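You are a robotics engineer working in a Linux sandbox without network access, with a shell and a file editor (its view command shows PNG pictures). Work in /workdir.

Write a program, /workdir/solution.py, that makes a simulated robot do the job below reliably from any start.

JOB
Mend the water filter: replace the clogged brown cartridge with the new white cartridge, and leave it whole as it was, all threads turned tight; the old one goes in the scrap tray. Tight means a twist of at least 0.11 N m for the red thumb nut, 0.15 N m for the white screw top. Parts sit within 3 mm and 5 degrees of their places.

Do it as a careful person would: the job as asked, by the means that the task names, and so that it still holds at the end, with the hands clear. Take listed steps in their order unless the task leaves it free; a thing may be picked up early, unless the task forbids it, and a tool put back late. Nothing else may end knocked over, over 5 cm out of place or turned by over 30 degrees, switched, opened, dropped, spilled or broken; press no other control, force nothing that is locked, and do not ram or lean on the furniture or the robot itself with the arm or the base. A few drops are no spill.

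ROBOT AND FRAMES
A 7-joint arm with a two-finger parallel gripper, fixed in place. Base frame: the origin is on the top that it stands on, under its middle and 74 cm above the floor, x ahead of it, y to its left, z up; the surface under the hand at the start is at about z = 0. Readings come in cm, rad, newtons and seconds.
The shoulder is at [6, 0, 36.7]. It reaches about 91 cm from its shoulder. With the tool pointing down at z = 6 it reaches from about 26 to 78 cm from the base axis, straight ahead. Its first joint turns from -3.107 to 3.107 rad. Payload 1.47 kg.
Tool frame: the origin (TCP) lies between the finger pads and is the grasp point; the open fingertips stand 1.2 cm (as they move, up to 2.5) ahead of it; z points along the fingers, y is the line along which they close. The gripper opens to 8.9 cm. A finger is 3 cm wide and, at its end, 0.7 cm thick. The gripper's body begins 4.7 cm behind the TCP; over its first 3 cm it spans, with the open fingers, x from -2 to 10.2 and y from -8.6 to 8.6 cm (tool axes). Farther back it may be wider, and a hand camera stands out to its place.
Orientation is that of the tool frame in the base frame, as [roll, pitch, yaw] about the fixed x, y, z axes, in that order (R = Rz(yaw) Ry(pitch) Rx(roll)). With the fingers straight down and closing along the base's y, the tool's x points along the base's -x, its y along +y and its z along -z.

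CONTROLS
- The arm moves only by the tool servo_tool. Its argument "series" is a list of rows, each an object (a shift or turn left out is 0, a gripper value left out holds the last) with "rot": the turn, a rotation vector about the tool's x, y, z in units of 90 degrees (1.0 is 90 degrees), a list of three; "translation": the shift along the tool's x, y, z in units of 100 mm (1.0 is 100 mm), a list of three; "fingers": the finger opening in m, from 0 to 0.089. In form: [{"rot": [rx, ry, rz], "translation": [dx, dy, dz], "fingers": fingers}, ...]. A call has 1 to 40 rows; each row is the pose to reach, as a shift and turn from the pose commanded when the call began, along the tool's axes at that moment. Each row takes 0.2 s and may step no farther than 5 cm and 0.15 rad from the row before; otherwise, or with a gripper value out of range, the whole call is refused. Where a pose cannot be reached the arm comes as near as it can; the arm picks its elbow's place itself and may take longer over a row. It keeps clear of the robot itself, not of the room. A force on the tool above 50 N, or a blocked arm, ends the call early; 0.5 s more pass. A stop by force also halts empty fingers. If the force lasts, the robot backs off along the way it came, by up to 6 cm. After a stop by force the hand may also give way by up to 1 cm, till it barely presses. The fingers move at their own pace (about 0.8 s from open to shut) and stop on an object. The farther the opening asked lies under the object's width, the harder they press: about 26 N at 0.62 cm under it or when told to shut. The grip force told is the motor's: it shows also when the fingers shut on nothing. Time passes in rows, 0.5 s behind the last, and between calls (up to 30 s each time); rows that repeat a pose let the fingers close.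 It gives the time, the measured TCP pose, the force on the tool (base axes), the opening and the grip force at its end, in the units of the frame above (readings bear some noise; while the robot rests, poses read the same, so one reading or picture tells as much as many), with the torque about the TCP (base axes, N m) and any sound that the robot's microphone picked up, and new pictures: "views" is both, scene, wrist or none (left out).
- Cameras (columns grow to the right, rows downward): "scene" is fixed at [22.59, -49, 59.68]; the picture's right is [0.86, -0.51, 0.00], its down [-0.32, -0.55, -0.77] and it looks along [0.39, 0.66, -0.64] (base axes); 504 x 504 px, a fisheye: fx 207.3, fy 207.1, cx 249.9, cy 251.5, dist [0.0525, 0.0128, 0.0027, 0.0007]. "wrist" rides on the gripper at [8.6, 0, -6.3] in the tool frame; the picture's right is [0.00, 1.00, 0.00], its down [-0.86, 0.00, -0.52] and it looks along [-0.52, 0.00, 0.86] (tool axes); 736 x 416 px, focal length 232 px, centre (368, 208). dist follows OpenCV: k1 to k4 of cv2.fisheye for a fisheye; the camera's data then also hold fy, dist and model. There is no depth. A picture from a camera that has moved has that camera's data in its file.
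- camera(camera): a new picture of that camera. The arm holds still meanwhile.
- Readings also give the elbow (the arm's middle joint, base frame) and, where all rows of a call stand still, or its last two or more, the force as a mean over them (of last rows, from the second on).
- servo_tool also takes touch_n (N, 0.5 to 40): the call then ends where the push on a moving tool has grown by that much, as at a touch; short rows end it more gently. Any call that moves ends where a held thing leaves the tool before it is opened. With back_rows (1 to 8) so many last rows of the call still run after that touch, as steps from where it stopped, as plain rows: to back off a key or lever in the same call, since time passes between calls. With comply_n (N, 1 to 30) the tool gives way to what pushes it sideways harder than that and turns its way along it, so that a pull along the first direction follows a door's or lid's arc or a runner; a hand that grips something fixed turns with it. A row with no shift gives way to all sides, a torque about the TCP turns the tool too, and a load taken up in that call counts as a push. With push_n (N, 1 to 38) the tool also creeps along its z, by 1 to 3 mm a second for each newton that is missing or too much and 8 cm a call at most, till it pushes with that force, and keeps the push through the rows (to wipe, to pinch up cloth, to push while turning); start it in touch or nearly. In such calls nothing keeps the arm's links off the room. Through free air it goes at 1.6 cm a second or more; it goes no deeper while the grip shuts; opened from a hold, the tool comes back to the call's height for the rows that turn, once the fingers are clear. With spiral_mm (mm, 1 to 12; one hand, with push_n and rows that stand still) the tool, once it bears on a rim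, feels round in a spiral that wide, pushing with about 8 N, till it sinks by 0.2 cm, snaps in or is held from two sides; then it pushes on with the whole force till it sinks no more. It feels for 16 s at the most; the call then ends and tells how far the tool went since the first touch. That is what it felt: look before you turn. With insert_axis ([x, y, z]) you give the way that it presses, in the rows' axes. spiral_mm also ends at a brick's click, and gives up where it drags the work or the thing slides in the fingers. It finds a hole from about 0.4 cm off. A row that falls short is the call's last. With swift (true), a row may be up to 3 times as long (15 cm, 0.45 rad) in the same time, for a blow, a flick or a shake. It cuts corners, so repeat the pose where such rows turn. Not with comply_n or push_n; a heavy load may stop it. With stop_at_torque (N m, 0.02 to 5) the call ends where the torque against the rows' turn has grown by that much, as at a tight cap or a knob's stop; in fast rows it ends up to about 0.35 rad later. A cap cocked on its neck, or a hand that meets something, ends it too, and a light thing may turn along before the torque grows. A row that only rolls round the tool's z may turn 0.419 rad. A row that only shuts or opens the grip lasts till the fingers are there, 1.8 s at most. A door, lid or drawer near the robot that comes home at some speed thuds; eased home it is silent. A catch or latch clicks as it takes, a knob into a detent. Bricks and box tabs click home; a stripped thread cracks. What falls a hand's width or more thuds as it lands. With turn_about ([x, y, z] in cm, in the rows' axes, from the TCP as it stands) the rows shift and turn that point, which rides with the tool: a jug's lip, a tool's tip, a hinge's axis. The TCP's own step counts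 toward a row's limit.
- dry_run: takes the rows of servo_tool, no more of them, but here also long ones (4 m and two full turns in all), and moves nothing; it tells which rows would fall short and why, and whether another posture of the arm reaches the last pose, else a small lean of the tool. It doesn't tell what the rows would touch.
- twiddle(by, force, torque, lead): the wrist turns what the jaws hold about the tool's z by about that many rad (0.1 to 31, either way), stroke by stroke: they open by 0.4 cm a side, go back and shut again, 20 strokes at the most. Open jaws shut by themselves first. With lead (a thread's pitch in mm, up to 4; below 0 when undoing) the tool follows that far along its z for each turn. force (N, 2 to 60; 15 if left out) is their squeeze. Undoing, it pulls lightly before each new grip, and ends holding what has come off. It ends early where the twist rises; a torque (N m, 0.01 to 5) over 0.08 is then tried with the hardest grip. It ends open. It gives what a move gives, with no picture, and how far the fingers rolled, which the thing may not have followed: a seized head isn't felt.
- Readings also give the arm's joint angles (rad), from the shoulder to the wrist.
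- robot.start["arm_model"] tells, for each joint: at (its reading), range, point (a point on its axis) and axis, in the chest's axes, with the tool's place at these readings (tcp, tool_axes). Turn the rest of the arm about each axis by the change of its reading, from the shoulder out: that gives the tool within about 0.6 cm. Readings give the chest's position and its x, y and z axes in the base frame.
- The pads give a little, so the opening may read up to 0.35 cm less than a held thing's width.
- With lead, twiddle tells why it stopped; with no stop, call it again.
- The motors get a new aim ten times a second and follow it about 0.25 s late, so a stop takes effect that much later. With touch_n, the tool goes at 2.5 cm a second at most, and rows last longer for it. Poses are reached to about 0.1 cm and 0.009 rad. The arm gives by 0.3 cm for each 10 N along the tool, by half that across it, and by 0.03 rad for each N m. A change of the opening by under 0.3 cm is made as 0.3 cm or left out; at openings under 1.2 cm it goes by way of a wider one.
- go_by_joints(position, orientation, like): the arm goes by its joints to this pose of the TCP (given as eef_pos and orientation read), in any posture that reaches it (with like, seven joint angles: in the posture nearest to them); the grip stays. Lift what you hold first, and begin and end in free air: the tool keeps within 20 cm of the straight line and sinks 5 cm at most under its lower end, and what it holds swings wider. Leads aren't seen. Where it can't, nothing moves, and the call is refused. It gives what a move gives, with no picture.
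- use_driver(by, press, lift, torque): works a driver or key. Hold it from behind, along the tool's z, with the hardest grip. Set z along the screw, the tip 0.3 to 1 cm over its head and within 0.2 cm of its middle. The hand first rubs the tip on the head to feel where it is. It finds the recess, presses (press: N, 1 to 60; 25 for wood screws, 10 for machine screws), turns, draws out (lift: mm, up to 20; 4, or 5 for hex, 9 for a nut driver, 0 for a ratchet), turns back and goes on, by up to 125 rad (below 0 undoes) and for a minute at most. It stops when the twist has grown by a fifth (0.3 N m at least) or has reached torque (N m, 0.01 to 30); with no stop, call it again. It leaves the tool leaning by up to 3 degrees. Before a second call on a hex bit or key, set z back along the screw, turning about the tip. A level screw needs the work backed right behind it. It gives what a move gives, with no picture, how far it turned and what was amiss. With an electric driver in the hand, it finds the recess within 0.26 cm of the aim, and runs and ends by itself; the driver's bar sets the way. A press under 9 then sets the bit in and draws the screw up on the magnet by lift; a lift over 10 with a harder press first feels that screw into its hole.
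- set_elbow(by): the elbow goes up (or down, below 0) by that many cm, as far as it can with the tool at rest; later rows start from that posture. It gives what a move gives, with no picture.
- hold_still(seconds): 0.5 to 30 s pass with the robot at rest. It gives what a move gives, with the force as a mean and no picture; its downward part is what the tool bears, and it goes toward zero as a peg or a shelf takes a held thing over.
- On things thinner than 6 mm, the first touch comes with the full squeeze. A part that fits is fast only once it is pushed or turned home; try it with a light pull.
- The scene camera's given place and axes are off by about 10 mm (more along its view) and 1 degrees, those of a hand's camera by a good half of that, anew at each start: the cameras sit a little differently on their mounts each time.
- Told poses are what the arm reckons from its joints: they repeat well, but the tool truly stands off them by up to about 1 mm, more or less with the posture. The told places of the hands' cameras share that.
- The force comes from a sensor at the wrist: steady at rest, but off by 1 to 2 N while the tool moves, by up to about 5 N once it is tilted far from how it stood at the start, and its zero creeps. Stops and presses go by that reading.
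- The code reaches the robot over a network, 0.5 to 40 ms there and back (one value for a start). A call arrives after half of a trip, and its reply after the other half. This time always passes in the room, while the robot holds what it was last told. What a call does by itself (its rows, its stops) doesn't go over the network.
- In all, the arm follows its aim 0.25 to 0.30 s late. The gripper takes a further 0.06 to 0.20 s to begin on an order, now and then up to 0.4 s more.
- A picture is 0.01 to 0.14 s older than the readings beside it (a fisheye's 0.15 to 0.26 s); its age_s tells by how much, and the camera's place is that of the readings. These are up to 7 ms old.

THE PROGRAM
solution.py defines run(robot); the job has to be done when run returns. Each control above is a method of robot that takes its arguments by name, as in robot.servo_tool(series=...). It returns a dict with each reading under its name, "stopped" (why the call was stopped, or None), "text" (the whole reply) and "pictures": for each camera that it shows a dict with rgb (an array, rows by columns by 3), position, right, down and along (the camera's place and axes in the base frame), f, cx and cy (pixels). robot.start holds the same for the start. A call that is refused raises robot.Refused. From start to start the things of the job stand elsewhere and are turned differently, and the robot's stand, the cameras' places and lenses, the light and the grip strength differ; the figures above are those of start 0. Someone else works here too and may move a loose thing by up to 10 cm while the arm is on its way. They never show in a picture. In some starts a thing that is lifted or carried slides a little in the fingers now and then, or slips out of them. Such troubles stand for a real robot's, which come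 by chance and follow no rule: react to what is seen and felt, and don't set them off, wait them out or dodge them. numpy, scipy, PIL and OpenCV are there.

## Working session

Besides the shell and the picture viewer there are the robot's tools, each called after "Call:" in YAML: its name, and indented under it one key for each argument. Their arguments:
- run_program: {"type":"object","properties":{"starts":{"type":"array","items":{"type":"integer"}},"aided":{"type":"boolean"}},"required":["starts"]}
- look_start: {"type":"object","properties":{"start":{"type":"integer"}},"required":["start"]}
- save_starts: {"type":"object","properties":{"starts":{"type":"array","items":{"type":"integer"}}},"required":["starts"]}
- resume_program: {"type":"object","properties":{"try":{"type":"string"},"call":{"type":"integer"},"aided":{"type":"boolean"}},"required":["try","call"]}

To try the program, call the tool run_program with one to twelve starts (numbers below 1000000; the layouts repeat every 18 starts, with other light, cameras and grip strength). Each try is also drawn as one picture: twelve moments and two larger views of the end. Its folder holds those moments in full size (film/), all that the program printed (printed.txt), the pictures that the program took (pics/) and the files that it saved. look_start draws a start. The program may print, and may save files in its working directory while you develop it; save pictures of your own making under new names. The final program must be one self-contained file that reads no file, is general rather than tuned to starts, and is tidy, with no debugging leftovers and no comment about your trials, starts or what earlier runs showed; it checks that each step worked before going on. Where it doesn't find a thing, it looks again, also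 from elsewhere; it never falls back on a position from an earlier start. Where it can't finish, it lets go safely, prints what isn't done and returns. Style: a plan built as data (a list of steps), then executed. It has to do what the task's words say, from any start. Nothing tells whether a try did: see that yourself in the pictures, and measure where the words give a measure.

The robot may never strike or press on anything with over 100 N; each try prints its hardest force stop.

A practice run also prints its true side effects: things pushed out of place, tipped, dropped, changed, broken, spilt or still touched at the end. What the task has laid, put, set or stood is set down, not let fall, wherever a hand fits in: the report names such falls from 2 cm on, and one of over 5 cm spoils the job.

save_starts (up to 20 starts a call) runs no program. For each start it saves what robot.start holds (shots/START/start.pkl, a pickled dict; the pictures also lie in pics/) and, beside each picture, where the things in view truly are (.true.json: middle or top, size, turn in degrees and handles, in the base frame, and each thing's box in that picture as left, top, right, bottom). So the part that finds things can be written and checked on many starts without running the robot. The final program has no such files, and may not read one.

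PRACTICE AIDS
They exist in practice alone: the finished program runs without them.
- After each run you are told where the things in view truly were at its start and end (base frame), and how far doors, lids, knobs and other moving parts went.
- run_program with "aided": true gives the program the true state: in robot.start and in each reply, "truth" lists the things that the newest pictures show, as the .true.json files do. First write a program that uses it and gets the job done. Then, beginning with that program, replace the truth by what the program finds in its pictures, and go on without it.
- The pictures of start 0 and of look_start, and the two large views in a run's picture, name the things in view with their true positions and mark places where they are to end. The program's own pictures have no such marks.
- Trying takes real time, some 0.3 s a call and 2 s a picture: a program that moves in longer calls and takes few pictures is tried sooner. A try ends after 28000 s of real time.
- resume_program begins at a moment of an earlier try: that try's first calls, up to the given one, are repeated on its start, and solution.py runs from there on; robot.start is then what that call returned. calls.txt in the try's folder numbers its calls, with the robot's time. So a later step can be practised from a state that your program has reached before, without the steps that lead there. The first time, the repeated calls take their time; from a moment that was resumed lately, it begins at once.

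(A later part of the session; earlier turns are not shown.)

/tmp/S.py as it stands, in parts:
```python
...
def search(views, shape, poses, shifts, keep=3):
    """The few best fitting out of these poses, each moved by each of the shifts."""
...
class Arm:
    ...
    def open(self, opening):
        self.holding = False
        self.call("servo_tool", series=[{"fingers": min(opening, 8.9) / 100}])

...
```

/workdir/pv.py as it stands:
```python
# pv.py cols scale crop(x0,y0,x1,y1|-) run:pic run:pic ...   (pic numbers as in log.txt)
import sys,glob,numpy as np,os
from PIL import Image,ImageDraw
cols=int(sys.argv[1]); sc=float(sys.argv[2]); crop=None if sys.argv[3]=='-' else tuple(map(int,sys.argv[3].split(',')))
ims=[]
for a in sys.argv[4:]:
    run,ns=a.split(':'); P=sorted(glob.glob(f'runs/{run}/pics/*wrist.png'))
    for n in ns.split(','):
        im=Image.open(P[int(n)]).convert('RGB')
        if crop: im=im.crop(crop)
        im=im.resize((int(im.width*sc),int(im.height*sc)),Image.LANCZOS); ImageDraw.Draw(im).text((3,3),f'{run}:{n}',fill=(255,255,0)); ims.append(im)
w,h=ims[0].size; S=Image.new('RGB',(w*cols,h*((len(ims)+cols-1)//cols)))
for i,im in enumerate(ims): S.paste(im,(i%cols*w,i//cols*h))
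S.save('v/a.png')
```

View /workdir/v/a.png

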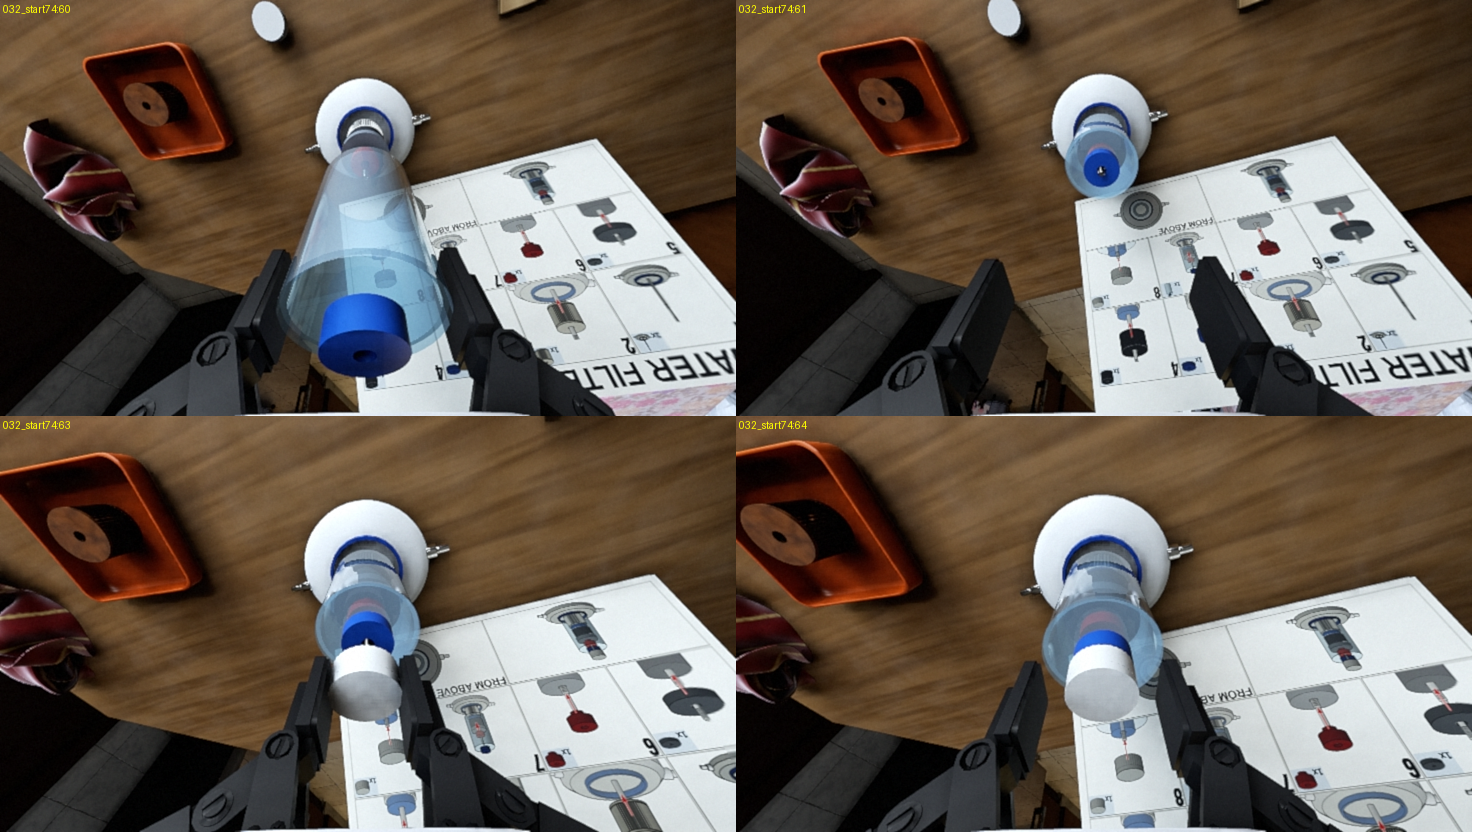

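```bash
cd /workdir && cat > st3.py <<'E'
import glob,re,sys
pre=sys.argv[1]
for f in sorted(glob.glob(f'runs/{pre}*/log.txt')):
    step=None; last=None
    L=open(f).read().split('\n')
    for i,l in enumerate(L):
        if l.startswith('=='): step=l[3:].strip()
        m=re.search(r'-> ([\d.]+)',l) if l.startswith(' lower') else None
        if m: last=float(m[1])
        if 'since the first touch' in l:
            print(f[5:16],step[:20],f'at {last:.2f}',re.search(r'touch: (\[.*?\])',l)[1],l[l.find('stopped'):][17:40] if 'stopped' in l else 'TIMEOUT')
E
python3 st3.py 032
cat > st4.py <<'E'
import glob,re,sys,numpy as np
res={}
for f in sorted(glob.glob('runs/0[23][1278]_*/log.txt')):
    step=None; last={}
    for l in open(f):
        if l.startswith('=='): step=l[3:].strip()
        m=re.search(r'-> ([\d.]+)',l) if l.startswith(' lower') else None
        if m and step.startswith(('fit','screw')): last[step]=float(m[1])
    for s,v in last.items(): res.setdefault(s,[]).append(round(v,2))
for s,v in res.items(): print(s,sorted(v))
E
python3 st4.py; grep -h -A1 "find_hold cover" runs/0[23][1278]_*/log.txt | grep find_base | sed 's/.*err=//' | cut -c1-20 | tr '\n' ' '
```

```text
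032_start68 fit the pressure pla at 11.28 [-0.07, -0.1, -0.07]  it sank and bears agai
032_start69 fit the white cartri at 11.24 [0.18, 0.09, -7.99] TIMEOUT
032_start69 fit the spacer at 11.17 [0.04, 0.14, -5.05]  it sank and bears agai
032_start69 fit the carbon block at 12.38 [-0.04, 0.15, -5.07]  it sank and bears agai
032_start69 screw the top tight at 16.55 [-0.02, 0.11, -0.66]  it sank and bears agai
032_start70 fit the carbon block at 11.29 [-0.16, 0.04, -3.93]  it sank and bears agai
032_start72 fit the spacer at 11.24 [0.05, -0.04, -5.05]  it sank and bears agai
032_start72 fit the carbon block at 11.25 [0.16, 0.04, -0.04]  it sank and bears agai
032_start74 fit the white cartri at 7.04 [0.15, 0.04, -0.36]  it sank and bears agai
032_start74 fit the spacer at 16.67 [0.22, 0.24, -7.99] TIMEOUT
032_start74 fit the carbon block at 15.31 [0.08, 0.15, -3.89] TIMEOUT
032_start74 fit the cover at 5.02 [0.53, -0.03, -2.34]  it sank and bears agai
032_start75 fit the spacer at 11.18 [0.15, 0.11, -5.06]  it sank and bears agai
032_start75 fit the carbon block at 11.12 [-0.18, 0.19, 0.0]  it sank and bears agai
032_start76 screw the top tight at 16.63 [-0.07, 0.1, -0.67]  it sank and bears agai
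032_start77 screw the top tight at 16.42 [-0.07, 0.02, -0.66]  it sank and bears agai
032_start79 fit the spacer at 11.14 [0.47, 0.05, -0.11]  the force on the tool 
032_start79 screw the top tight at 16.37 [-0.06, 0.01, -0.64]  it sank and bears agai
fit the white cartridge [0.02, 1.89, 2.07, 2.1, 2.16, 2.17, 2.17, 2.18, 2.18, 2.19, 2.19, 2.19, 2.2, 2.2, 2.2, 2.21, 2.21, 2.21, 2.21, 2.22, 2.22, 2.23, 2.23, 2.23, 2.24, 2.24, 2.25, 2.26, 2.27, 2.27, 2.28, 2.29, 2.3, 2.33, 2.48]
fit the spacer [6.04, 6.07, 6.08, 6.1, 6.1, 6.11, 6.12, 6.12, 6.12, 6.16, 6.16, 6.16, 6.16, 6.17, 6.18, 6.19, 6.19, 6.19, 6.2, 6.2, 6.2, 6.21, 6.21, 6.21, 6.21, 6.21, 6.22, 6.22, 6.22, 6.23, 6.23, 6.23, 6.24, 6.24]
fit the carbon block [7.23, 7.24, 7.25, 7.26, 7.27, 7.27, 7.28, 7.29, 7.29, 7.29, 7.29, 7.3, 7.3, 7.31, 7.31, 7.31, 7.31, 7.31, 7.33, 7.33, 7.34, 7.34, 7.34, 7.34, 7.35, 7.36, 7.36, 7.36, 7.37, 7.38, 7.41, 7.42, 7.44]
fit the pressure plate [10.17, 10.18, 10.19, 10.19, 10.2, 10.2, 10.22, 10.22, 10.23, 10.24, 10.24, 10.25, 10.25, 10.25, 10.27, 10.27, 10.27, 10.27, 10.28, 10.28, 10.29, 10.29, 10.29, 10.29, 10.29, 10.3, 10.31, 10.36, 10.68, 10.77, 11.08]
screw the thumb nut tight [11.98, 11.99, 11.99, 12.03, 12.04, 12.05, 12.06, 12.07, 12.07, 12.09, 12.1, 12.1, 12.11, 12.13, 12.14, 12.14, 12.15, 12.16, 12.17, 12.18, 12.22, 12.24, 12.24, 12.25, 12.25, 12.27, 12.28, 12.29, 12.31, 12.33, 12.33]
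fit the cover [2.11, 2.13, 2.13, 2.14, 2.14, 2.15, 2.15, 2.17, 2.19, 2.19, 2.2, 2.2, 2.2, 2.2, 2.21, 2.21, 2.22, 2.22, 2.22, 2.23, 2.23, 2.23, 2.24, 2.25, 2.26, 2.26, 2.26, 2.28, 2.68, 2.69, 2.76]
screw the top tight [15.75, 15.77, 15.81, 15.83, 15.85, 15.87, 15.87, 15.88, 15.89, 15.89, 15.89, 15.89, 15.91, 15.91, 15.91, 15.92, 15.93, 15.93, 15.94, 15.94, 15.94, 15.94, 15.94, 15.94, 15.94, 15.95, 15.96, 16.08, 16.23, 16.23, 16.46]
[ 0.13 -0.15  0.  ]  [0.05 0.12 0.  ] til [-0.05 -0.09  0.  ]  [-0.08 -0.12  0.  ]  [-0.07 -0.09  0.  ]  [-0.02 -0.05  0.  ]  [0.08 0.1  0.  ] til [ 0.1  -0.14  0.  ]  [-0.09  0.06  0.  ]  [ 0.05 -0.12  0.  ]  [-0.01 -0.13  0.  ]  [ 0.03 -0.02  0.  ]  [-0.01  0.08  0.  ]  [0.06 0.05 0.  ] til [0.06 0.11 0.  ] til [ 0.09 -0.05  0.  ]  [-0.01  0.02  0.  ]  [-0.06  0.01  0.  ]  [ 0.04 -0.    0.  ]  [-0.06 -0.02  0.  ]  [-0.12 -0.03  0.  ]  [ 0.02 -0.03  0.  ]  [ 0.   -0.08  0.  ]  [-0.14  0.04  0.  ]  [ 0.06 -0.01  0.  ]  [-0.3   0.05  0.  ]  [ 0.06 -0.06  0.  ]  [ 0.04 -0.01  0.  ]  [-0.02  0.02  0.  ]  [0.06 0.1  0.  ] til [0.05 0.02 0.  ] til 
```

```bash
cd /workdir && for f in runs/0[23][1278]_*/log.txt; do awk -v f=$f '/^== /{s=$0} /^ lower/ && s ~ /fit the cover/ && /-> 2\.[5-9]/ {c[f]++} /^ lower/ && s ~ /fit the press/ && /-> (10\.[6-9]|11)/ {d[f]++} END{if(c[f])print f,"cover",c[f]; if(d[f])print f,"plate",d[f]}' $f; done
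```

```text
runs/028_start44/log.txt plate 15
runs/032_start68/log.txt plate 1
runs/032_start74/log.txt cover 1
runs/032_start74/log.txt plate 1
runs/032_start75/log.txt cover 1
runs/032_start79/log.txt cover 1
runs/032_start79/log.txt plate 1
```

```bash
cd /workdir && for r in 75 79; do awk '/== fit the cover/{f=1} /== screw the top/{f=0} f' runs/032_start$r/log.txt | cut -c1-170 | sed 's/joints allow a turn about the tool.s z of: [^]]*]//' | tail -13; done; awk '/== fit the press/{f=1} /== screw the thumb/{f=0} f' runs/032_start79/log.txt | cut -c1-150 | tail -13
```

```text
   #355 servo t=1069.4 p=[ 30.89 -39.    29.53] F=[ 1.7  0.3 -0.7] w=7.07 g=17.0   
 approach [ 30.98 -38.97  13.14] head=0.63 [] cpu0.5
   #356 pic65 t=1070.2
 find_hold cover dev=[-0.03 -0.06  0.05] pitch=0.0 was=[-0.03  0.    0.06] 0.0 mytilt=0.2 err=[ 0.09 -0.05  0.04] tilt=0 [0.94, 0.94, 0.94, 0.49] cpu0.4
 find_base [ 30.96 -38.96   0.  ] err=[ 0.06 -0.06  0.  ] tilt=0 [0.99] cpu0.0
   #357 servo t=1071.4 p=[ 30.89 -39.    29.53] F=[ 1.4  0.2 -0.7] w=7.07 g=16.7   
   #358 servo t=1078.4 p=[ 30.88 -38.92  13.86] F=[ 1.3  0.  -1. ] w=7.07 g=16.9  touch 
   #359 servo t=1079.6 p=[ 30.9  -38.94  13.71] F=[1.9 0.1 0.6] w=7.07 g=16.5  touch  stopped in row 3: the forc
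 lower [ 30.96 -38.96   0.  ] exp=2.20 -> 2.758692267838857 [] cpu0.0
   #360 servo t=1080.8 p=[ 30.9  -38.94  13.7 ] F=[1.5 0.1 0.5] w=8.87 g=0.1   
   #361 servo t=1082.6 p=[ 30.84 -38.88  29.52] F=[ 1.4 -0.1  0.1] w=8.87 g=0.1   
   #362 pic66 t=1083.3
 height_on_rod cover 2.0951700616719173 seat=2.2 true=(array([ 30.8, -38.9,   8.9]), 0) [0.95, 0.97, 0.95] cpu0.1
   #363 servo t=1110.7 p=[ 27.62 -44.02  29.72] F=[0.2 0.  0.1] w=7.16 g=16.6    stops so far: 1, the hardest at
 approach [ 27.6  -43.94  13.25] head=1.26 [] cpu0.5
   #364 pic66 t=1111.5
 find_hold cover dev=[-0.16 -0.02 -0.12] pitch=0.1 was=[-0.04  0.   -0.05] 0.1 mytilt=0.1 err=[-0.   -0.04 -0.08] tilt=0 [0.68, 0.66, 0.69, 0.46] cpu0.4
 find_base [ 27.65 -43.98   0.  ] err=[0.05 0.02 0.  ] tilt=0 [0.92] cpu0.0
   #365 servo t=1112.8 p=[ 27.68 -43.9   29.74] F=[ 0.2 -0.2  0.2] w=7.16 g=16.2    stops so far: 1, the hardest
   #366 servo t=1119.7 p=[ 27.67 -43.88  14.04] F=[0.4 0.  0. ] w=7.16 g=16.6  touch  stops so far: 1, the harde
   #367 servo t=1121.1 p=[ 27.65 -43.89  13.8 ] F=[-0.1 -0.5  1.2] w=7.16 g=16.5  touch  stops so far: 1, the ha
 lower [ 27.65 -43.98   0.  ] exp=2.20 -> 2.675409922885679 [] cpu0.0
   #368 servo t=1122.3 p=[ 27.64 -43.89  13.79] F=[ 0.2 -0.2  1. ] w=8.88 g=0.1    stops so far: 1, the hardest 
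   #369 servo t=1124.9 p=[ 27.7  -43.83  29.61] F=[ 0.6 -0.2  1.1] w=8.88 g=0.1    stops so far: 1, the hardest 
   #370 pic67 t=1125.7
 height_on_rod cover 1.7984036384221485 seat=2.2 true=(array([ 27.6, -43.9,   8.9]), 0) [0.95, 0.99, 0.98] cpu0.1
   #307 pic55 t=860.1
 find_hold pressure plate dev=[-0.08  0.02 -0.1 ] pitch=0.8 was=[-0.01  0.    0.01] -0.1 mytilt=0.9 err=[-0.03 -0.01 -0.14] tilt=0 [0.98, 0.98, 0.98, 
 find_base [ 27.64 -43.97   0.  ] err=[0.04 0.03 0.  ] tilt=0 [0.93] cpu0.0
   #308 servo t=861.2 p=[ 27.73 -43.97  21.16] F=[ 0.6 -0.1  0.7] w=5.36 g=16.2   joints allow a turn about the tool's z of: [4.363, -2.094] stops so 
   #309 servo t=862.4 p=[ 27.71 -44.    19.86] F=[ 0.7 -0.2  1. ] w=5.36 g=16.7  touch joints allow a turn about the tool's z of: [4.363, -2.094] stop
   #310 servo t=864.8 p=[ 27.71 -44.    18.56] F=[ 0.6 -0.1  1. ] w=5.36 g=16.6  touch joints allow a turn about the tool's z of: [4.363, -2.094] stop
 lower [ 27.64 -43.97   0.  ] exp=16.60 -> None [] cpu0.0
   #311 servo t=867.9 p=[ 27.71 -44.    13.63] F=[ 0.8 -0.2  1.4] w=5.36 g=16.6  touch joints allow a turn about the tool's z of: [4.887, -2.618] stop
 lower [ 27.64 -43.97   0.  ] exp=10.30 -> 11.079293229368181 [] cpu0.0
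   #312 servo t=869.1 p=[ 27.71 -44.    13.62] F=[0.6 0.  0.9] w=7.6 g=0.1   joints allow a turn about the tool's z of: [4.887, -2.618] stops so far: 
   #313 servo t=870.3 p=[ 27.71 -43.98  21.19] F=[ 0.5 -0.1  0.8] w=7.6 g=0.1   joints allow a turn about the tool's z of: [4.363, -2.094] stops so fa
   #314 pic56 t=871.1
 height_on_rod pressure plate 10.231968293832207 seat=10.3 true=(array([ 27.6, -44. ,  10.8]), 0) [0.89, 0.89, 0.88] cpu0.1
```

```bash
cd /workdir && awk '/is not on its thread/{f=1} f' runs/032_start74/log.txt | grep -v "^   #.*\(servo\|go_by\)" | cut -c1-190 | head -40; grep -h "examine white screw\|examine red" runs/0[123]*/log.txt | cut -c1-150 | sort | uniq | head -30
```

```text
!! TROUBLE the white screw top is not on its thread
 approach [ 33.85 -40.6   18.1 ] head=-2.20 [] cpu0.4
   #525 pic115 t=3406.6
 find_base [ 33.82 -40.68   0.  ] err=[-0.08  0.02  0.  ] tilt=0 [0.8] cpu0.0
 height_on_rod white screw top None seat=15.5 true=(array([ 41.4, -29.6,   0.9]), 0) [0.53, 0.45, 0.41] cpu0.1
 approach [ 36.87 -38.74  32.  ] head=-0.67 [] cpu0.1
   #530 pic116 t=3412.4
 approach [ 30.73 -39.06  32.  ] head=1.43 [] cpu0.1
   #533 pic117 t=3417.3
 approach [ 34.05 -44.2   32.  ] head=-2.77 [] cpu0.1
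   #538 pic118 t=3426.4
 approach [ 38.61 -30.24  16.47] head=-2.83 [] cpu0.4
   #540 pic119 t=3429.2
 approach [ 38.97 -27.99  12.14] head=2.51 [] cpu0.6
   #548 pic120 t=3447.1
 examine white screw top True [ 41.48 -29.41   1.06] mytilt=0.7 err=[0.08 0.19 0.16] tilt=0 [0.71, 0.71, 0.72, 0.71, 0.7] cpu0.4
 approach NONE [] cpu0.0
!! TROUBLE the hand has no room at the white screw top
 approach [ 38.96 -29.4   16.47] head=3.14 [] cpu0.9
   #559 pic121 t=3467.3
 sight white screw top True [ 41.21 -29.53   1.06] mytilt=0.7 err=[-0.19  0.07  0.16] tilt=0 [0.89] cpu1.0
 approach NONE [] cpu0.0
!! TROUBLE the hand has no room at the white screw top
 examine white screw top True [ 41.48 -29.41   1.06] mytilt=0.7 err=[0.08 0.19 0.16] tilt=0 [0.71, 0.71, 0.72, 0.71, 0.7] cpu0.4
 examine white screw top True [ 42.36 -41.81   0.74] mytilt=160.3 err=[ 0.16 -0.11 -1.26] tilt=57 [0.6, 0.55, 0.62, 0.61, 0.62] cpu0.3
```

```bash
cd /workdir && python3 pv.py 2 1 - 032_start74:116,117,120,121
```

```text
(no output)
```

View /workdir/v/a.png

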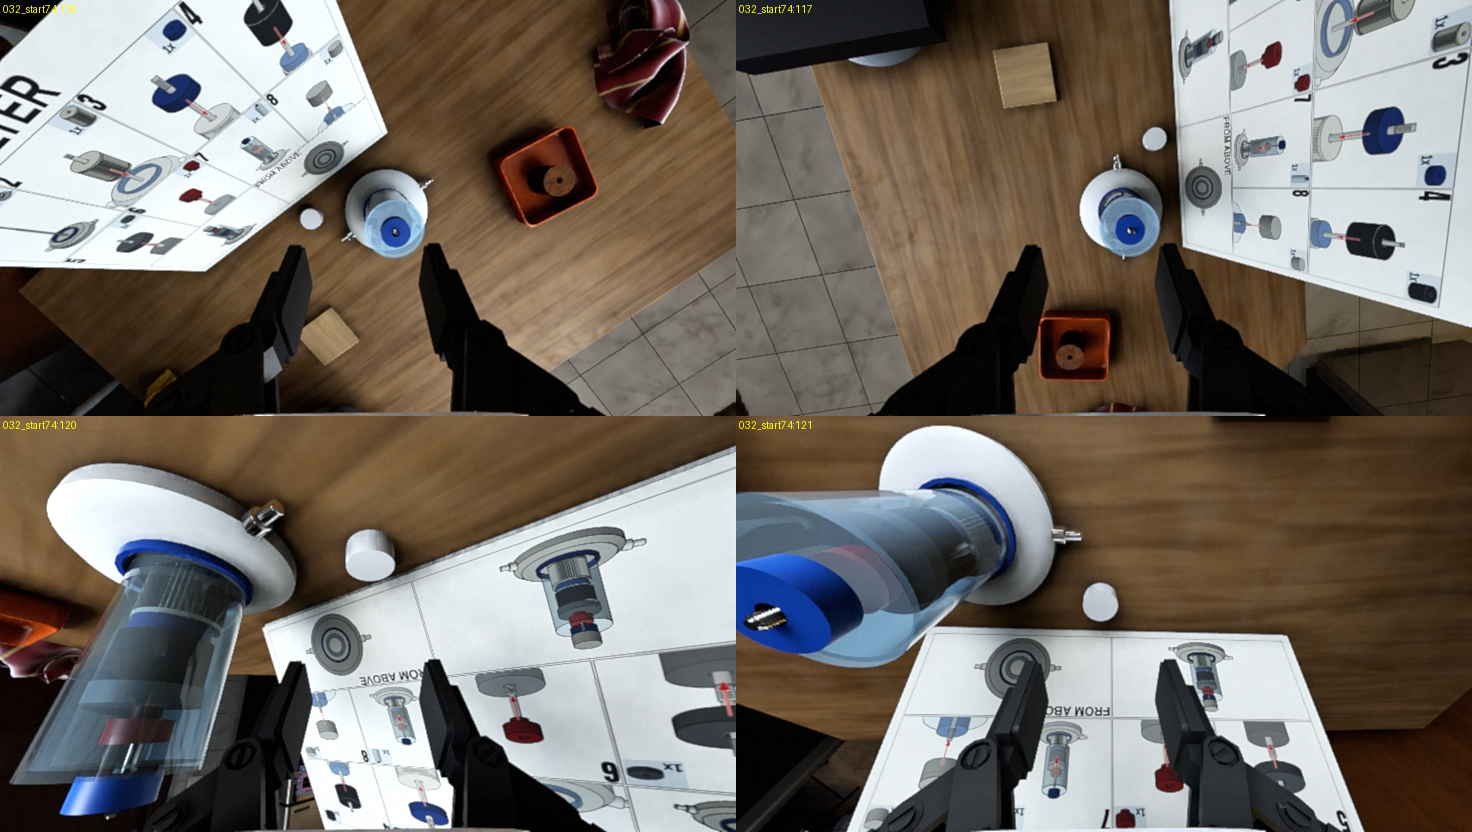

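```bash
cd /workdir && cat > st5.py <<'E'
import glob,re,sys
for f in sorted(glob.glob(f'runs/{sys.argv[1]}*/log.txt')):
    L=open(f).read().split('\n'); step=None
    for i,l in enumerate(L):
        if l.startswith('=='): step=l[3:].strip()
        if 'TROUBLE' in l and 'tight' not in l and 'no room' not in l:
            calls=[x for x in L[:i] if x.startswith('   #') and 'pic' not in x][-3:]
            zs=[(re.search(r't=(\S+)',x)[1],re.search(r'p=\[.*?(\S+)\s*\]',x)[1]) for x in calls]
            nxt=next((x for x in L[i:] if re.match(r' (examine|height_on_rod|sight) ',x)),'')
            print(f[5:16],step[:22],'|',l[11:40],zs,'|',re.sub(r'\[[^\]]*\] cpu.*','',nxt)[:110])
E
python3 st5.py '0[23][1278]'
```

```text
021_start0/ fit the spacer | the blue spacer was not gripp [('719.2', '2.89'), ('720.6', '2.89'), ('721.8', '8.42')] |  sight blue spacer False true=(array([44.3,  0.5,  0.6]), 0) 
021_start13 put the brown cartridg | the brown cartridge could not [('658.2', '16.54'), ('661.1', '23.69'), ('662.9', '34.03')] | 
021_start13 put the brown cartridg | the brown cartridge could not [('695.4', '16.56'), ('698.3', '23.67'), ('700.1', '34.04')] | 
021_start13 put the brown cartridg | the brown cartridge could not [('733.0', '16.55'), ('735.9', '23.6'), ('737.7', '34.08')] | 
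021_start13 put the brown cartridg | the brown cartridge could not [('770.3', '16.6'), ('773.3', '23.68'), ('775.0', '34.05')] | 
021_start13 put the brown cartridg | the brown cartridge could not [('807.9', '16.52'), ('811.0', '23.56'), ('812.8', '34.07')] | 
021_start13 put the brown cartridg | the brown cartridge could not [('846.2', '16.49'), ('849.3', '23.61'), ('851.1', '34.04')] | 
021_start5/ fit the cover | the part slipped out of the f [('1019.2', '11.01'), ('1020.0', '11.57'), ('1021.7', '18.03')] |  height_on_rod cover None seat=2.2 true=(array([ -1.9, -45.2,   6.7]), 0) 
021_start6/ take off the carbon bl | the carbon block was not grip [('524.1', '21.81'), ('529.2', '10.53'), ('530.3', '10.52')] |  height_on_rod carbon block None seat=7.3 true=(array([229.6, -67.5, -72.5]), 0) 
021_start9/ put the brown cartridg | the brown cartridge could not [('642.8', '16.6'), ('645.4', '16.69'), ('647.9', '16.67')] | 
021_start9/ put the brown cartridg | the brown cartridge could not [('652.9', '16.67'), ('655.4', '16.67'), ('657.9', '16.67')] | 
021_start9/ put the brown cartridg | the brown cartridge could not [('663.0', '16.67'), ('665.5', '16.67'), ('667.9', '16.67')] | 
021_start9/ put the brown cartridg | the brown cartridge could not [('672.8', '16.67'), ('675.3', '16.67'), ('677.8', '16.67')] | 
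021_start9/ put the brown cartridg | the brown cartridge could not [('682.7', '16.67'), ('685.1', '16.67'), ('687.6', '16.67')] | 
021_start9/ put the brown cartridg | the brown cartridge could not [('692.7', '16.67'), ('695.1', '16.67'), ('697.5', '16.67')] | 
027_start10 fit the spacer | the blue spacer was not gripp [('704.4', '2.9'), ('705.6', '2.89'), ('706.8', '8.46')] |  sight blue spacer False true=(array([  7.4, -40.7,   0.6]), 0) 
027_start13 fit the white cartridg | the white cartridge sits badl [('765.5', '4.62'), ('766.7', '4.6'), ('767.8', '11.65')] |  sight white cartridge True [57.96  0.95  2.  ] mytilt=0.0 err=[-0.04  0.05  0.  ] tilt=0 
027_start13 fit the white cartridg | the white cartridge sits badl [('850.6', '4.67'), ('851.8', '4.66'), ('853.0', '11.66')] |  sight white cartridge True [57.93  0.98  2.  ] mytilt=0.0 err=[0.03 0.08 0.  ] tilt=0 
027_start13 fit the white cartridg | the white cartridge sits badl [('936.7', '4.59'), ('937.9', '4.6'), ('939.1', '11.6')] |  sight white cartridge True [58.03  0.94  2.  ] mytilt=0.0 err=[0.03 0.04 0.  ] tilt=0 
027_start13 fit the white cartridg | the white cartridge sits badl [('1023.5', '4.64'), ('1024.6', '4.64'), ('1025.8', '11.6')] |  sight white cartridge True [57.98  0.91  2.  ] mytilt=0.0 err=[-0.02  0.01  0.  ] tilt=0 
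027_start13 fit the white cartridg | the white cartridge sits badl [('1109.9', '4.63'), ('1111.0', '4.62'), ('1112.2', '11.6')] |  sight white cartridge True [58.06  1.07  2.  ] mytilt=0.0 err=[-0.04  0.07  0.  ] tilt=0 
027_start13 fit the white cartridg | the white cartridge sits badl [('1195.7', '4.63'), ('1196.8', '4.63'), ('1198.0', '11.57')] | 
027_start44 take off the spacer | the part slipped out of the f [('598.5', '8.87'), ('600.3', '8.92'), ('602.5', '4.87')] |  height_on_rod blue spacer None seat=6.2 true=(array([43.8,  1. ,  0.6]), 0) 
027_start44 fit the carbon block | no place was found for the ca [('816.1', '20.69'), ('818.0', '21.93'), ('821.3', '22.46')] | 
027_start44 fit the carbon block | no place was found for the ca [('816.1', '20.69'), ('818.0', '21.93'), ('821.3', '22.46')] | 
027_start44 fit the carbon block | no place was found for the ca [('816.1', '20.69'), ('818.0', '21.93'), ('821.3', '22.46')] | 
027_start44 fit the carbon block | no place was found for the ca [('816.1', '20.69'), ('818.0', '21.93'), ('821.3', '22.46')] | 
027_start44 fit the carbon block | no place was found for the ca [('816.1', '20.69'), ('818.0', '21.93'), ('821.3', '22.46')] | 
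027_start44 fit the carbon block | no place was found for the ca [('816.1', '20.69'), ('818.0', '21.93'), ('821.3', '22.46')] | 
028_start44 take off the carbon bl | the part slipped out of the f [('567.0', '11.6'), ('567.8', '11.74'), ('569.9', '14.01')] |  height_on_rod carbon block 7.302053706678608 seat=7.3 true=(array([28.8, 34.7,  8.8]), 0) 
028_start48 put the brown cartridg | the brown cartridge could not [('718.8', '36.93'), ('720.8', '37.25'), ('722.9', '37.99')] |  sight white cartridge True [28.57 11.08  2.92] mytilt=1.9 err=[0.07 0.08 0.12] tilt=0 
028_start48 put the brown cartridg | the brown cartridge could not [('798.8', '36.81'), ('800.9', '37.18'), ('802.9', '37.97')] |  sight white cartridge True [28.57 11.08  2.92] mytilt=1.9 err=[0.07 0.08 0.12] tilt=0 
028_start48 fit the white cartridg | the part slipped out of the f [('857.5', '5.52'), ('858.2', '6.09'), ('859.5', '10.28')] |  examine white cartridge True [29.84  9.57  2.61] mytilt=14.2 err=[ 0.04 -0.03  0.11] tilt=14 
028_start50 fit the pressure plate | the pressure plate was not fo [('871.7', '11.51'), ('874.4', '11.46'), ('876.2', '11.49')] |  examine pressure plate False true=(array([14. , 47.1,  0.6]), 0) 
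028_start50 fit the pressure plate | the pressure plate was not fo [('938.8', '11.48'), ('941.5', '11.5'), ('943.3', '11.45')] |  examine pressure plate False true=(array([14. , 47.1,  0.6]), 0) 
028_start50 fit the pressure plate | the pressure plate was not fo [('1008.7', '11.55'), ('1011.4', '11.45'), ('1013.2', '11.51')] |  examine pressure plate False true=(array([14. , 47.1,  0.6]), 0) 
028_start50 fit the pressure plate | the pressure plate was not fo [('1084.5', '11.45'), ('1087.5', '11.43'), ('1089.4', '11.53')] |  examine pressure plate False true=(array([14. , 47.1,  0.6]), 0) 
028_start50 fit the pressure plate | the pressure plate was not fo [('1148.9', '11.85'), ('1151.5', '11.95'), ('1153.5', '12.03')] |  examine pressure plate False true=(array([14. , 47.1,  0.6]), 0) 
028_start50 fit the pressure plate | the pressure plate was not fo [('1218.3', '11.52'), ('1220.9', '11.47'), ('1222.8', '11.46')] | 
028_start57 fit the carbon block | the carbon block was not grip [('756.1', '3.2'), ('757.5', '3.19'), ('758.7', '8.73')] |  sight carbon block False true=(array([ 17.9, -25.9,   1.5]), 0) 
028_start67 fit the carbon block | the carbon block was not grip [('799.8', '3.15'), ('801.0', '3.15'), ('802.1', '8.7')] |  sight carbon block False true=(array([ 13.3, -32.5,   1.5]), 0) 
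028_start67 fit the pressure plate | the pressure plate was not fo [('976.0', '11.44'), ('977.7', '11.43'), ('979.4', '11.39')] |  examine pressure plate False true=(array([ 48. , -53. ,   0.6]), 0) 
028_start67 fit the pressure plate | the pressure plate was not fo [('1086.7', '11.41'), ('1088.4', '11.42'), ('1090.1', '11.41')] |  examine pressure plate False true=(array([ 48. , -53. ,   0.6]), 0) 
028_start67 fit the pressure plate | the pressure plate was not fo [('1179.1', '11.35'), ('1181.0', '11.83'), ('1184.0', '12.87')] |  examine pressure plate False true=(array([ 48. , -53. ,   0.6]), 0) 
028_start67 fit the pressure plate | the pressure plate was not fo [('1299.3', '17.82'), ('1301.1', '11.75'), ('1304.0', '12.94')] |  examine pressure plate False true=(array([ 48. , -53. ,   0.6]), 0) 
028_start67 fit the pressure plate | the pressure plate was not fo [('1400.7', '11.4'), ('1402.5', '11.37'), ('1404.3', '11.41')] |  examine pressure plate False true=(array([ 48. , -53. ,   0.6]), 0) 
028_start67 fit the pressure plate | the pressure plate was not fo [('1519.4', '11.45'), ('1522.2', '11.47'), ('1524.0', '11.43')] | 
032_start69 fit the spacer | the blue spacer was not gripp [('725.4', '2.87'), ('726.5', '2.86'), ('727.7', '8.44')] |  sight blue spacer False true=(array([ 16.8, -44.5,   0.6]), 0) 
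032_start69 fit the carbon block | the part slipped out of the f [('811.1', '3.75'), ('812.6', '8.72'), ('815.0', '29.35')] |  examine carbon block True [ 37.37 -12.05   1.49] mytilt=0.3 err=[-0.03 -0.05 -0.01] tilt=0 
032_start69 fit the pressure plate | the part slipped out of the f [('886.0', '2.47'), ('887.7', '2.48'), ('888.5', '3.05')] |  examine pressure plate True [  5.96 -57.15   0.53] mytilt=0.6 err=[-0.04 -0.05 -0.07] tilt=0 
032_start71 fit the white cartridg | the part slipped out of the f [('612.5', '5.5'), ('613.2', '6.04'), ('614.6', '10.19')] |  examine white cartridge True [ 33.98 -54.4    2.6 ] mytilt=15.3 err=[ 0.08 -0.   -0.  ] tilt=16 
032_start72 fit the spacer | the part slipped out of the f [('675.2', '2.91'), ('675.9', '3.5'), ('677.5', '8.45')] |  examine blue spacer True [38.67 -0.76  0.56] mytilt=0.9 err=[-0.03  0.04 -0.04] tilt=0 
032_start73 take off the pressure  | the part slipped out of the f [('564.4', '14.05'), ('568.5', '21.05'), ('570.8', '16.18')] |  examine pressure plate True [41.51 39.88  0.55] mytilt=0.3 err=[ 0.01 -0.02 -0.05] tilt=0 
032_start74 screw the top tight | the white screw top is not on [('3355.9', '19.21'), ('3357.5', '18.49'), ('3399.8', '18.64')] |  height_on_rod white screw top None seat=15.5 true=(array([ 41.4, -29.6,   0.9]), 0) 
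032_start77 take off the carbon bl | the carbon block was not grip [('579.2', '21.79'), ('584.2', '10.52'), ('585.4', '10.5')] |  height_on_rod carbon block None seat=7.3 true=(array([27.5, -7.5,  1.5]), 180) 
```

```bash
cd /workdir && awk '/== take off the press/{f=1} /== take off the spacer/{f=0} f' runs/032_start77/log.txt | cut -c1-170 | sed 's/joints allow a turn about the tool.s z of: [^]]*]//' | head -60; grep -h " clings" runs/032*/log.txt | awk '{print $2,$3,$4,$5,$6,$7}' | sed 's/lift=[0-9.]*//' | sort | uniq -c
```

```text
== take off the pressure plate
   #109 servo t=480.6 p=[  6.33 -53.07   9.92] F=[ 0.  -0.4  0.2] w=7.56 g=0.0   
   #110 servo t=482.4 p=[  6.32 -53.01  21.89] F=[-0.1 -0.2  0.1] w=7.56 g=0.0   
   #111 go_by t=484.0 p=[ 20.02 -47.89  23.15] F=[-0.3 -0.2 -0.1] w=7.56 g=0.1 q=[-1.42  0.21  0.13  2.07 -0.02  0.87 -0.81] 
   #112 go_by t=485.7 p=[ 30.93 -39.44  24.09] F=[-0.2 -0.4  0.1] w=7.56 g=0.1 q=[-1.19  0.1   0.19  2.19 -0.03  0.85 -0.04] 
   #113 servo t=486.6 p=[ 30.91 -39.52  21.07] F=[-0.2 -0.3  0.1] w=7.56 g=0.0   
 approach [ 30.9  -39.51  12.75] head=-0.94 [] cpu0.5
   #114 pic27 t=487.3
 find_base [ 30.9 -39.5   0. ] err=[ 0. -0.  0.] tilt=0 [0.88] cpu0.0
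   #115 servo t=488.1 p=[ 30.93 -39.52  21.1 ] F=[-0.2 -0.2  0.3] w=7.56 g=0.1   
   #116 servo t=491.9 p=[ 30.88 -39.49  12.79] F=[-0.3 -0.3  0.4] w=7.56 g=0.0  touch 
   #117 servo t=493.1 p=[ 30.87 -39.49  12.78] F=[-0.2 -0.3  0.6] w=5.39 g=18.8   
   #118 servo t=494.1 p=[ 30.9  -39.51  13.96] F=[-0.2 -0.2 -0.5] w=5.39 g=19.1  touch 
   #119 pic28 t=494.8
 clings carbon block False lift=1.19 true up=1.1 [] cpu0.0
   #120 servo t=498.2 p=[ 30.93 -39.47  21.11] F=[-0.3 -0.4 -0.4] w=5.39 g=18.9  touch 
   #121 servo t=510.8 p=[ 30.87 -39.5   24.07] F=[-0.1 -0.2 -0.4] w=5.39 g=19.1   
   #122 go_by t=512.8 p=[  2.16 -45.03  23.47] F=[-0.3 -0.4 -0.4] w=5.39 g=18.8 q=[-1.33  0.07 -0.33  2.25  0.03  0.83  0.21] 
   #123 servo t=515.1 p=[  1.94 -45.03   8.49] F=[-0.2 -0.1 -0.5] w=5.39 g=18.9   
 approach [  2.   -45.     2.45] head=-1.88 [] cpu11.8
   #124 pic29 t=515.8
 find_hold pressure plate dev=[ 0.05  0.01 -0.09] pitch=-0.3 was=[0. 0. 0.] 0.0 mytilt=0.4 err=[-0.04  0.03  0.  ] tilt=0 [0.96, 0.96, 0.96, 0.96] cpu0.3
   #125 servo t=517.0 p=[  1.98 -45.03   8.58] F=[-0.1 -0.3  0. ] w=5.39 g=19.4   
   #126 servo t=519.2 p=[  1.88 -45.01   5.46] F=[ 0.1 -0.1  0.4] w=5.39 g=18.8  touch  stopped in row 8: the fo
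 lower [  1.94 -45.04   0.  ] exp=0.00 -> 2.922693597944376 [] cpu0.0
   #127 servo t=520.1 p=[  1.9  -44.96   8.51] F=[-0.4 -0.3 -0.8] w=5.39 g=19.1   
   #128 go_by t=529.6 p=[ 14.03 -36.95   8.63] F=[-0.2 -0.1 -0.6] w=5.39 g=19.2 q=[-1.2   0.26 -0.14  2.57  0.1   0.31 -0.17] 
 approach [ 13.98 -36.97   2.54] head=-1.26 [] cpu8.4
   #129 pic30 t=530.3
 find_hold pressure plate dev=[ 0.06 -0.   -0.06] pitch=-0.1 was=[ 0.05  0.01 -0.09] -0.3 mytilt=0.3 err=[ 0.02 -0.05 -0.07] tilt=0 [0.96, 0.96, 0.96, 0.96] cpu0.2
   #130 servo t=531.3 p=[ 13.99 -37.     8.59] F=[-0.3 -0.3 -0.3] w=5.39 g=19.1   
   #131 servo t=533.5 p=[ 14.02 -37.01   5.47] F=[-0.9 -0.1  0.7] w=5.39 g=19.0  touch  stopped in row 8: the for
 lower [ 14.04 -36.99   0.  ] exp=0.00 -> 2.9581002900935824 [] cpu0.0
   #132 servo t=534.4 p=[ 14.04 -36.89   8.47] F=[-0.1 -0.2 -0.8] w=5.39 g=18.7   
   #133 go_by t=540.8 p=[ 11.23 -53.28   8.78] F=[-0.2 -0.4 -0.3] w=5.39 g=19.2 q=[-1.38  0.6  -0.09  1.97  0.09  0.58 -0.6 ] 
   #134 go_by t=542.2 p=[  3.9  -64.96   8.54] F=[-0.4 -0.1 -0.3] w=5.39 g=19.0 q=[-1.58  0.93 -0.04  1.36  0.04  0.85 -1.  ] 
 approach [  3.96 -64.96   2.51] head=-0.63 [] cpu5.0
   #135 pic31 t=542.9
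 find_hold pressure plate dev=[ 0.03  0.01 -0.09] pitch=0.0 was=[ 0.06 -0.   -0.06] -0.1 mytilt=0.1 err=[-0.04  0.05 -0.03] tilt=0 [0.96, 0.96, 0.96, 0.96] cpu0.3
   #136 servo t=543.9 p=[  3.92 -64.94   8.56] F=[-0.1 -0.2 -0.2] w=5.39 g=18.8   
   #137 servo t=546.1 p=[  3.94 -64.99   5.44] F=[-0.3 -0.3  0.6] w=5.36 g=18.8  touch  stopped in row 8: the fo
 lower [  3.95 -65.     0.  ] exp=0.00 -> 2.9034448516751428 [] cpu0.0
   #138 servo t=547.1 p=[  3.92 -64.99   8.57] F=[ 0.  -0.3 -0.6] w=5.36 g=19.3   
   #139 servo t=553.2 p=[  3.9  -64.95  20.55] F=[-0.2 -0.4 -0.7] w=5.36 g=19.1   
   #140 go_by t=555.7 p=[ 31.15 -46.23  26.03] F=[-0.1 -0.2 -0.5] w=5.36 g=18.9 q=[-1.45  0.24  0.33  1.98  0.16  0.9  -1.87] 
   #141 go_by t=558.1 p=[ 33.95 -21.07  20.53] F=[-0.1 -0.3  0. ] w=5.36 g=19.5 q=[-1.36 -0.26  0.73  2.63  0.26  0.72 -2.73]  heard: thud
   #142 servo t=559.6 p=[ 34.11 -21.06   8.52] F=[-0.2  0.   0.1] w=5.36 g=19.4   
 approach [ 34.02 -21.03   2.54] head=1.88 [] cpu4.7
   #143 pic32 t=560.3
 find_hold pressure plate dev=[-0.03  0.05 -0.11] pitch=0.7 was=[ 0.03  0.01 -0.09] 0.0 mytilt=0.5 err=[-0.04 -0.09 -0.06] tilt=0 [0.98, 0.98, 0.98, 0.98] cpu0.3
   #144 servo t=561.3 p=[ 34.18 -21.03   8.55] F=[-0.3 -0.3  0.1] w=5.36 g=19.2   
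   #145 servo t=564.1 p=[ 34.16 -21.02   3.3 ] F=[-0.5 -0.5  0. ] w=5.36 g=19.2  touch 
   #146 servo t=566.1 p=[ 34.21 -21.05   2.45] F=[-0.2 -0.2  0.5] w=5.36 g=19.6  touch  stopped in row 8: the fo
 lower [ 34.09 -21.02   0.  ] exp=0.00 -> -0.11147318017641394 [] cpu0.0
   #147 servo t=567.3 p=[ 34.21 -21.05   2.45] F=[-0.1 -0.4  0.4] w=7.6 g=0.1   
   #148 servo t=568.4 p=[ 34.08 -21.     9.47] F=[-0.4 -0.4  0. ] w=7.6 g=0.1   
== take off the carbon block
   #149 servo t=569.3 p=[ 34.13 -21.03   9.48] F=[-0.3 -0.3  0. ] w=7.19 g=0.1   
   #150 servo t=571.2 p=[ 34.14 -21.01  21.4 ] F=[-0.4 -0.5  0. ] w=7.19 g=0.0   
   #151 go_by t=573.4 p=[ 36.06 -25.61  23.66] F=[-0.3 -0.3  0.1] w=7.19 g=0.0 q=[-1.44 -0.1   0.59  2.42  0.46  0.9  -1.58] 
     11 blue spacer False  true up=0.0
     29 blue spacer None  true up=0.0
      1 brown cartridge False  [] cpu0.0
     11 brown cartridge False  true up=0.0
      1 brown cartridge True  true up=1.1
      3 brown cartridge True  true up=1.2
      2 brown cartridge True  true up=1.3
     11 carbon block False  true up=0.0
      1 carbon block False  true up=1.1
      7 carbon block None  true up=1.1
     21 carbon block None  true up=1.2
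      1 carbon block True  true up=1.2
     12 pressure plate False  true up=-0.1
```

```bash
cd /workdir && cat > st6.py <<'E'
import glob,re,sys
for f in sorted(glob.glob(f'runs/{sys.argv[1]}*/log.txt')):
    out={}; pic=None
    for l in open(f):
        m=re.match(r'   #(\d+) pic(\d+) t=(\S+)',l)
        if m: pic=m.groups()
        m=re.match(r' clings (\w+ \w+) (\w+) lift=\S+ (?:true up=(\S+))?',l)
        if m: out.setdefault(m[1],[]).append((m[2][0],m[3],pic))
    for k,v in out.items():
        if len(v)>1 or v[0][0]!='F' or float(v[0][1] or 0)>0.5:
            print(f[5:16],k,''.join(x[0] for x in v),''.join('^' if float(x[1] or 0)>0.5 else '_' for x in v),v[0][2],v[-1][2])
E
python3 st6.py '0[23]'
```

```text
027_start10 carbon block NF __ ('116', '28', '491.3') ('122', '29', '496.5')
027_start13 carbon block NNNNNF ^^^^^_ ('121', '28', '498.3') ('151', '33', '526.9')
027_start15 carbon block NNNF ^^^_ ('120', '29', '528.5') ('138', '32', '544.6')
027_start15 brown cartridge TF ^_ ('177', '38', '609.6') ('183', '39', '614.9')
027_start44 carbon block NNNNNNF ^^^^^^_ ('114', '27', '481.5') ('150', '33', '514.6')
027_start44 brown cartridge TF ^_ ('189', '39', '583.3') ('195', '40', '588.6')
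027_start47 carbon block NNNNNNNNF ^^^^^^^^_ ('126', '27', '509.8') ('174', '35', '556.2')
027_start47 blue spacer NNNNF _____ ('192', '38', '587.4') ('216', '42', '609.4')
027_start6/ blue spacer NF __ ('130', '30', '515.1') ('136', '31', '520.2')
027_start6/ brown cartridge TF ^_ ('156', '34', '555.9') ('162', '35', '561.0')
027_start9/ carbon block NNF ^^_ ('124', '28', '510.6') ('136', '30', '521.1')
028_start13 carbon block NNNNF ^^^^_ ('118', '28', '513.4') ('146', '32', '538.4')
028_start13 brown cartridge TF ^_ ('184', '38', '601.9') ('191', '39', '608.5')
028_start44 carbon block NNNF ^^^_ ('117', '28', '511.2') ('138', '31', '529.9')
028_start44 blue spacer NFNNNNNF ________ ('156', '34', '562.4') ('212', '43', '617.2')
028_start48 carbon block NNNNNNNNF ^^^^^^^^_ ('120', '27', '484.9') ('176', '35', '534.5')
028_start50 carbon block NNNNNF ^^^^^_ ('116', '28', '512.8') ('151', '33', '542.7')
028_start53 carbon block NNNNF ^^^^_ ('115', '27', '472.1') ('143', '31', '496.9')
028_start53 brown cartridge TF ^_ ('183', '37', '567.1') ('190', '38', '573.9')
028_start55 carbon block NF ^_ ('124', '29', '533.5') ('131', '30', '539.6')
028_start67 blue spacer NF __ ('131', '30', '541.2') ('138', '31', '547.4')
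028_start67 brown cartridge TF ^_ ('157', '34', '580.6') ('164', '35', '586.8')
032_start68 carbon block NF ^_ ('121', '29', '536.0') ('128', '30', '543.8')
032_start68 blue spacer NNNNNNNNNNNNNNNNF _________________ ('148', '33', '579.1') ('260', '49', '677.0')
032_start68 brown cartridge TTF ^^_ ('281', '52', '715.4') ('295', '54', '727.4')
032_start69 carbon block NNNNF ^^^^_ ('120', '28', '506.2') ('148', '32', '532.3')
032_start70 carbon block NNNF ^^^_ ('118', '27', '494.8') ('139', '30', '514.9')
032_start70 blue spacer NNNNNNNNF _________ ('158', '33', '553.4') ('214', '41', '602.5')
032_start70 brown cartridge TF ^_ ('232', '44', '634.7') ('239', '45', '640.9')
032_start73 carbon block NNNNNF ^^^^^_ ('123', '29', '529.0') ('158', '34', '565.1')
032_start73 blue spacer NNNNF _____ ('201', '42', '635.0') ('229', '46', '658.6')
032_start73 brown cartridge TF ^_ ('247', '49', '692.8') ('254', '50', '698.5')
032_start75 carbon block NNF ^^_ ('118', '28', '503.8') ('132', '30', '516.2')
032_start75 blue spacer NF __ ('151', '33', '552.5') ('158', '34', '558.8')
032_start75 brown cartridge TF ^_ ('180', '38', '597.7') ('187', '39', '603.9')
032_start76 brown cartridge TF ^_ ('165', '36', '602.5') ('172', '37', '608.5')
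032_start77 carbon block F ^ ('119', '28', '494.8') ('119', '28', '494.8')
032_start78 carbon block NNNTNNNNNNF ^^^^^^^^^^_ ('112', '27', '472.8') ('182', '37', '531.9')
032_start79 carbon block NNNNF ^^^^_ ('123', '29', '531.5') ('151', '33', '556.6')
```

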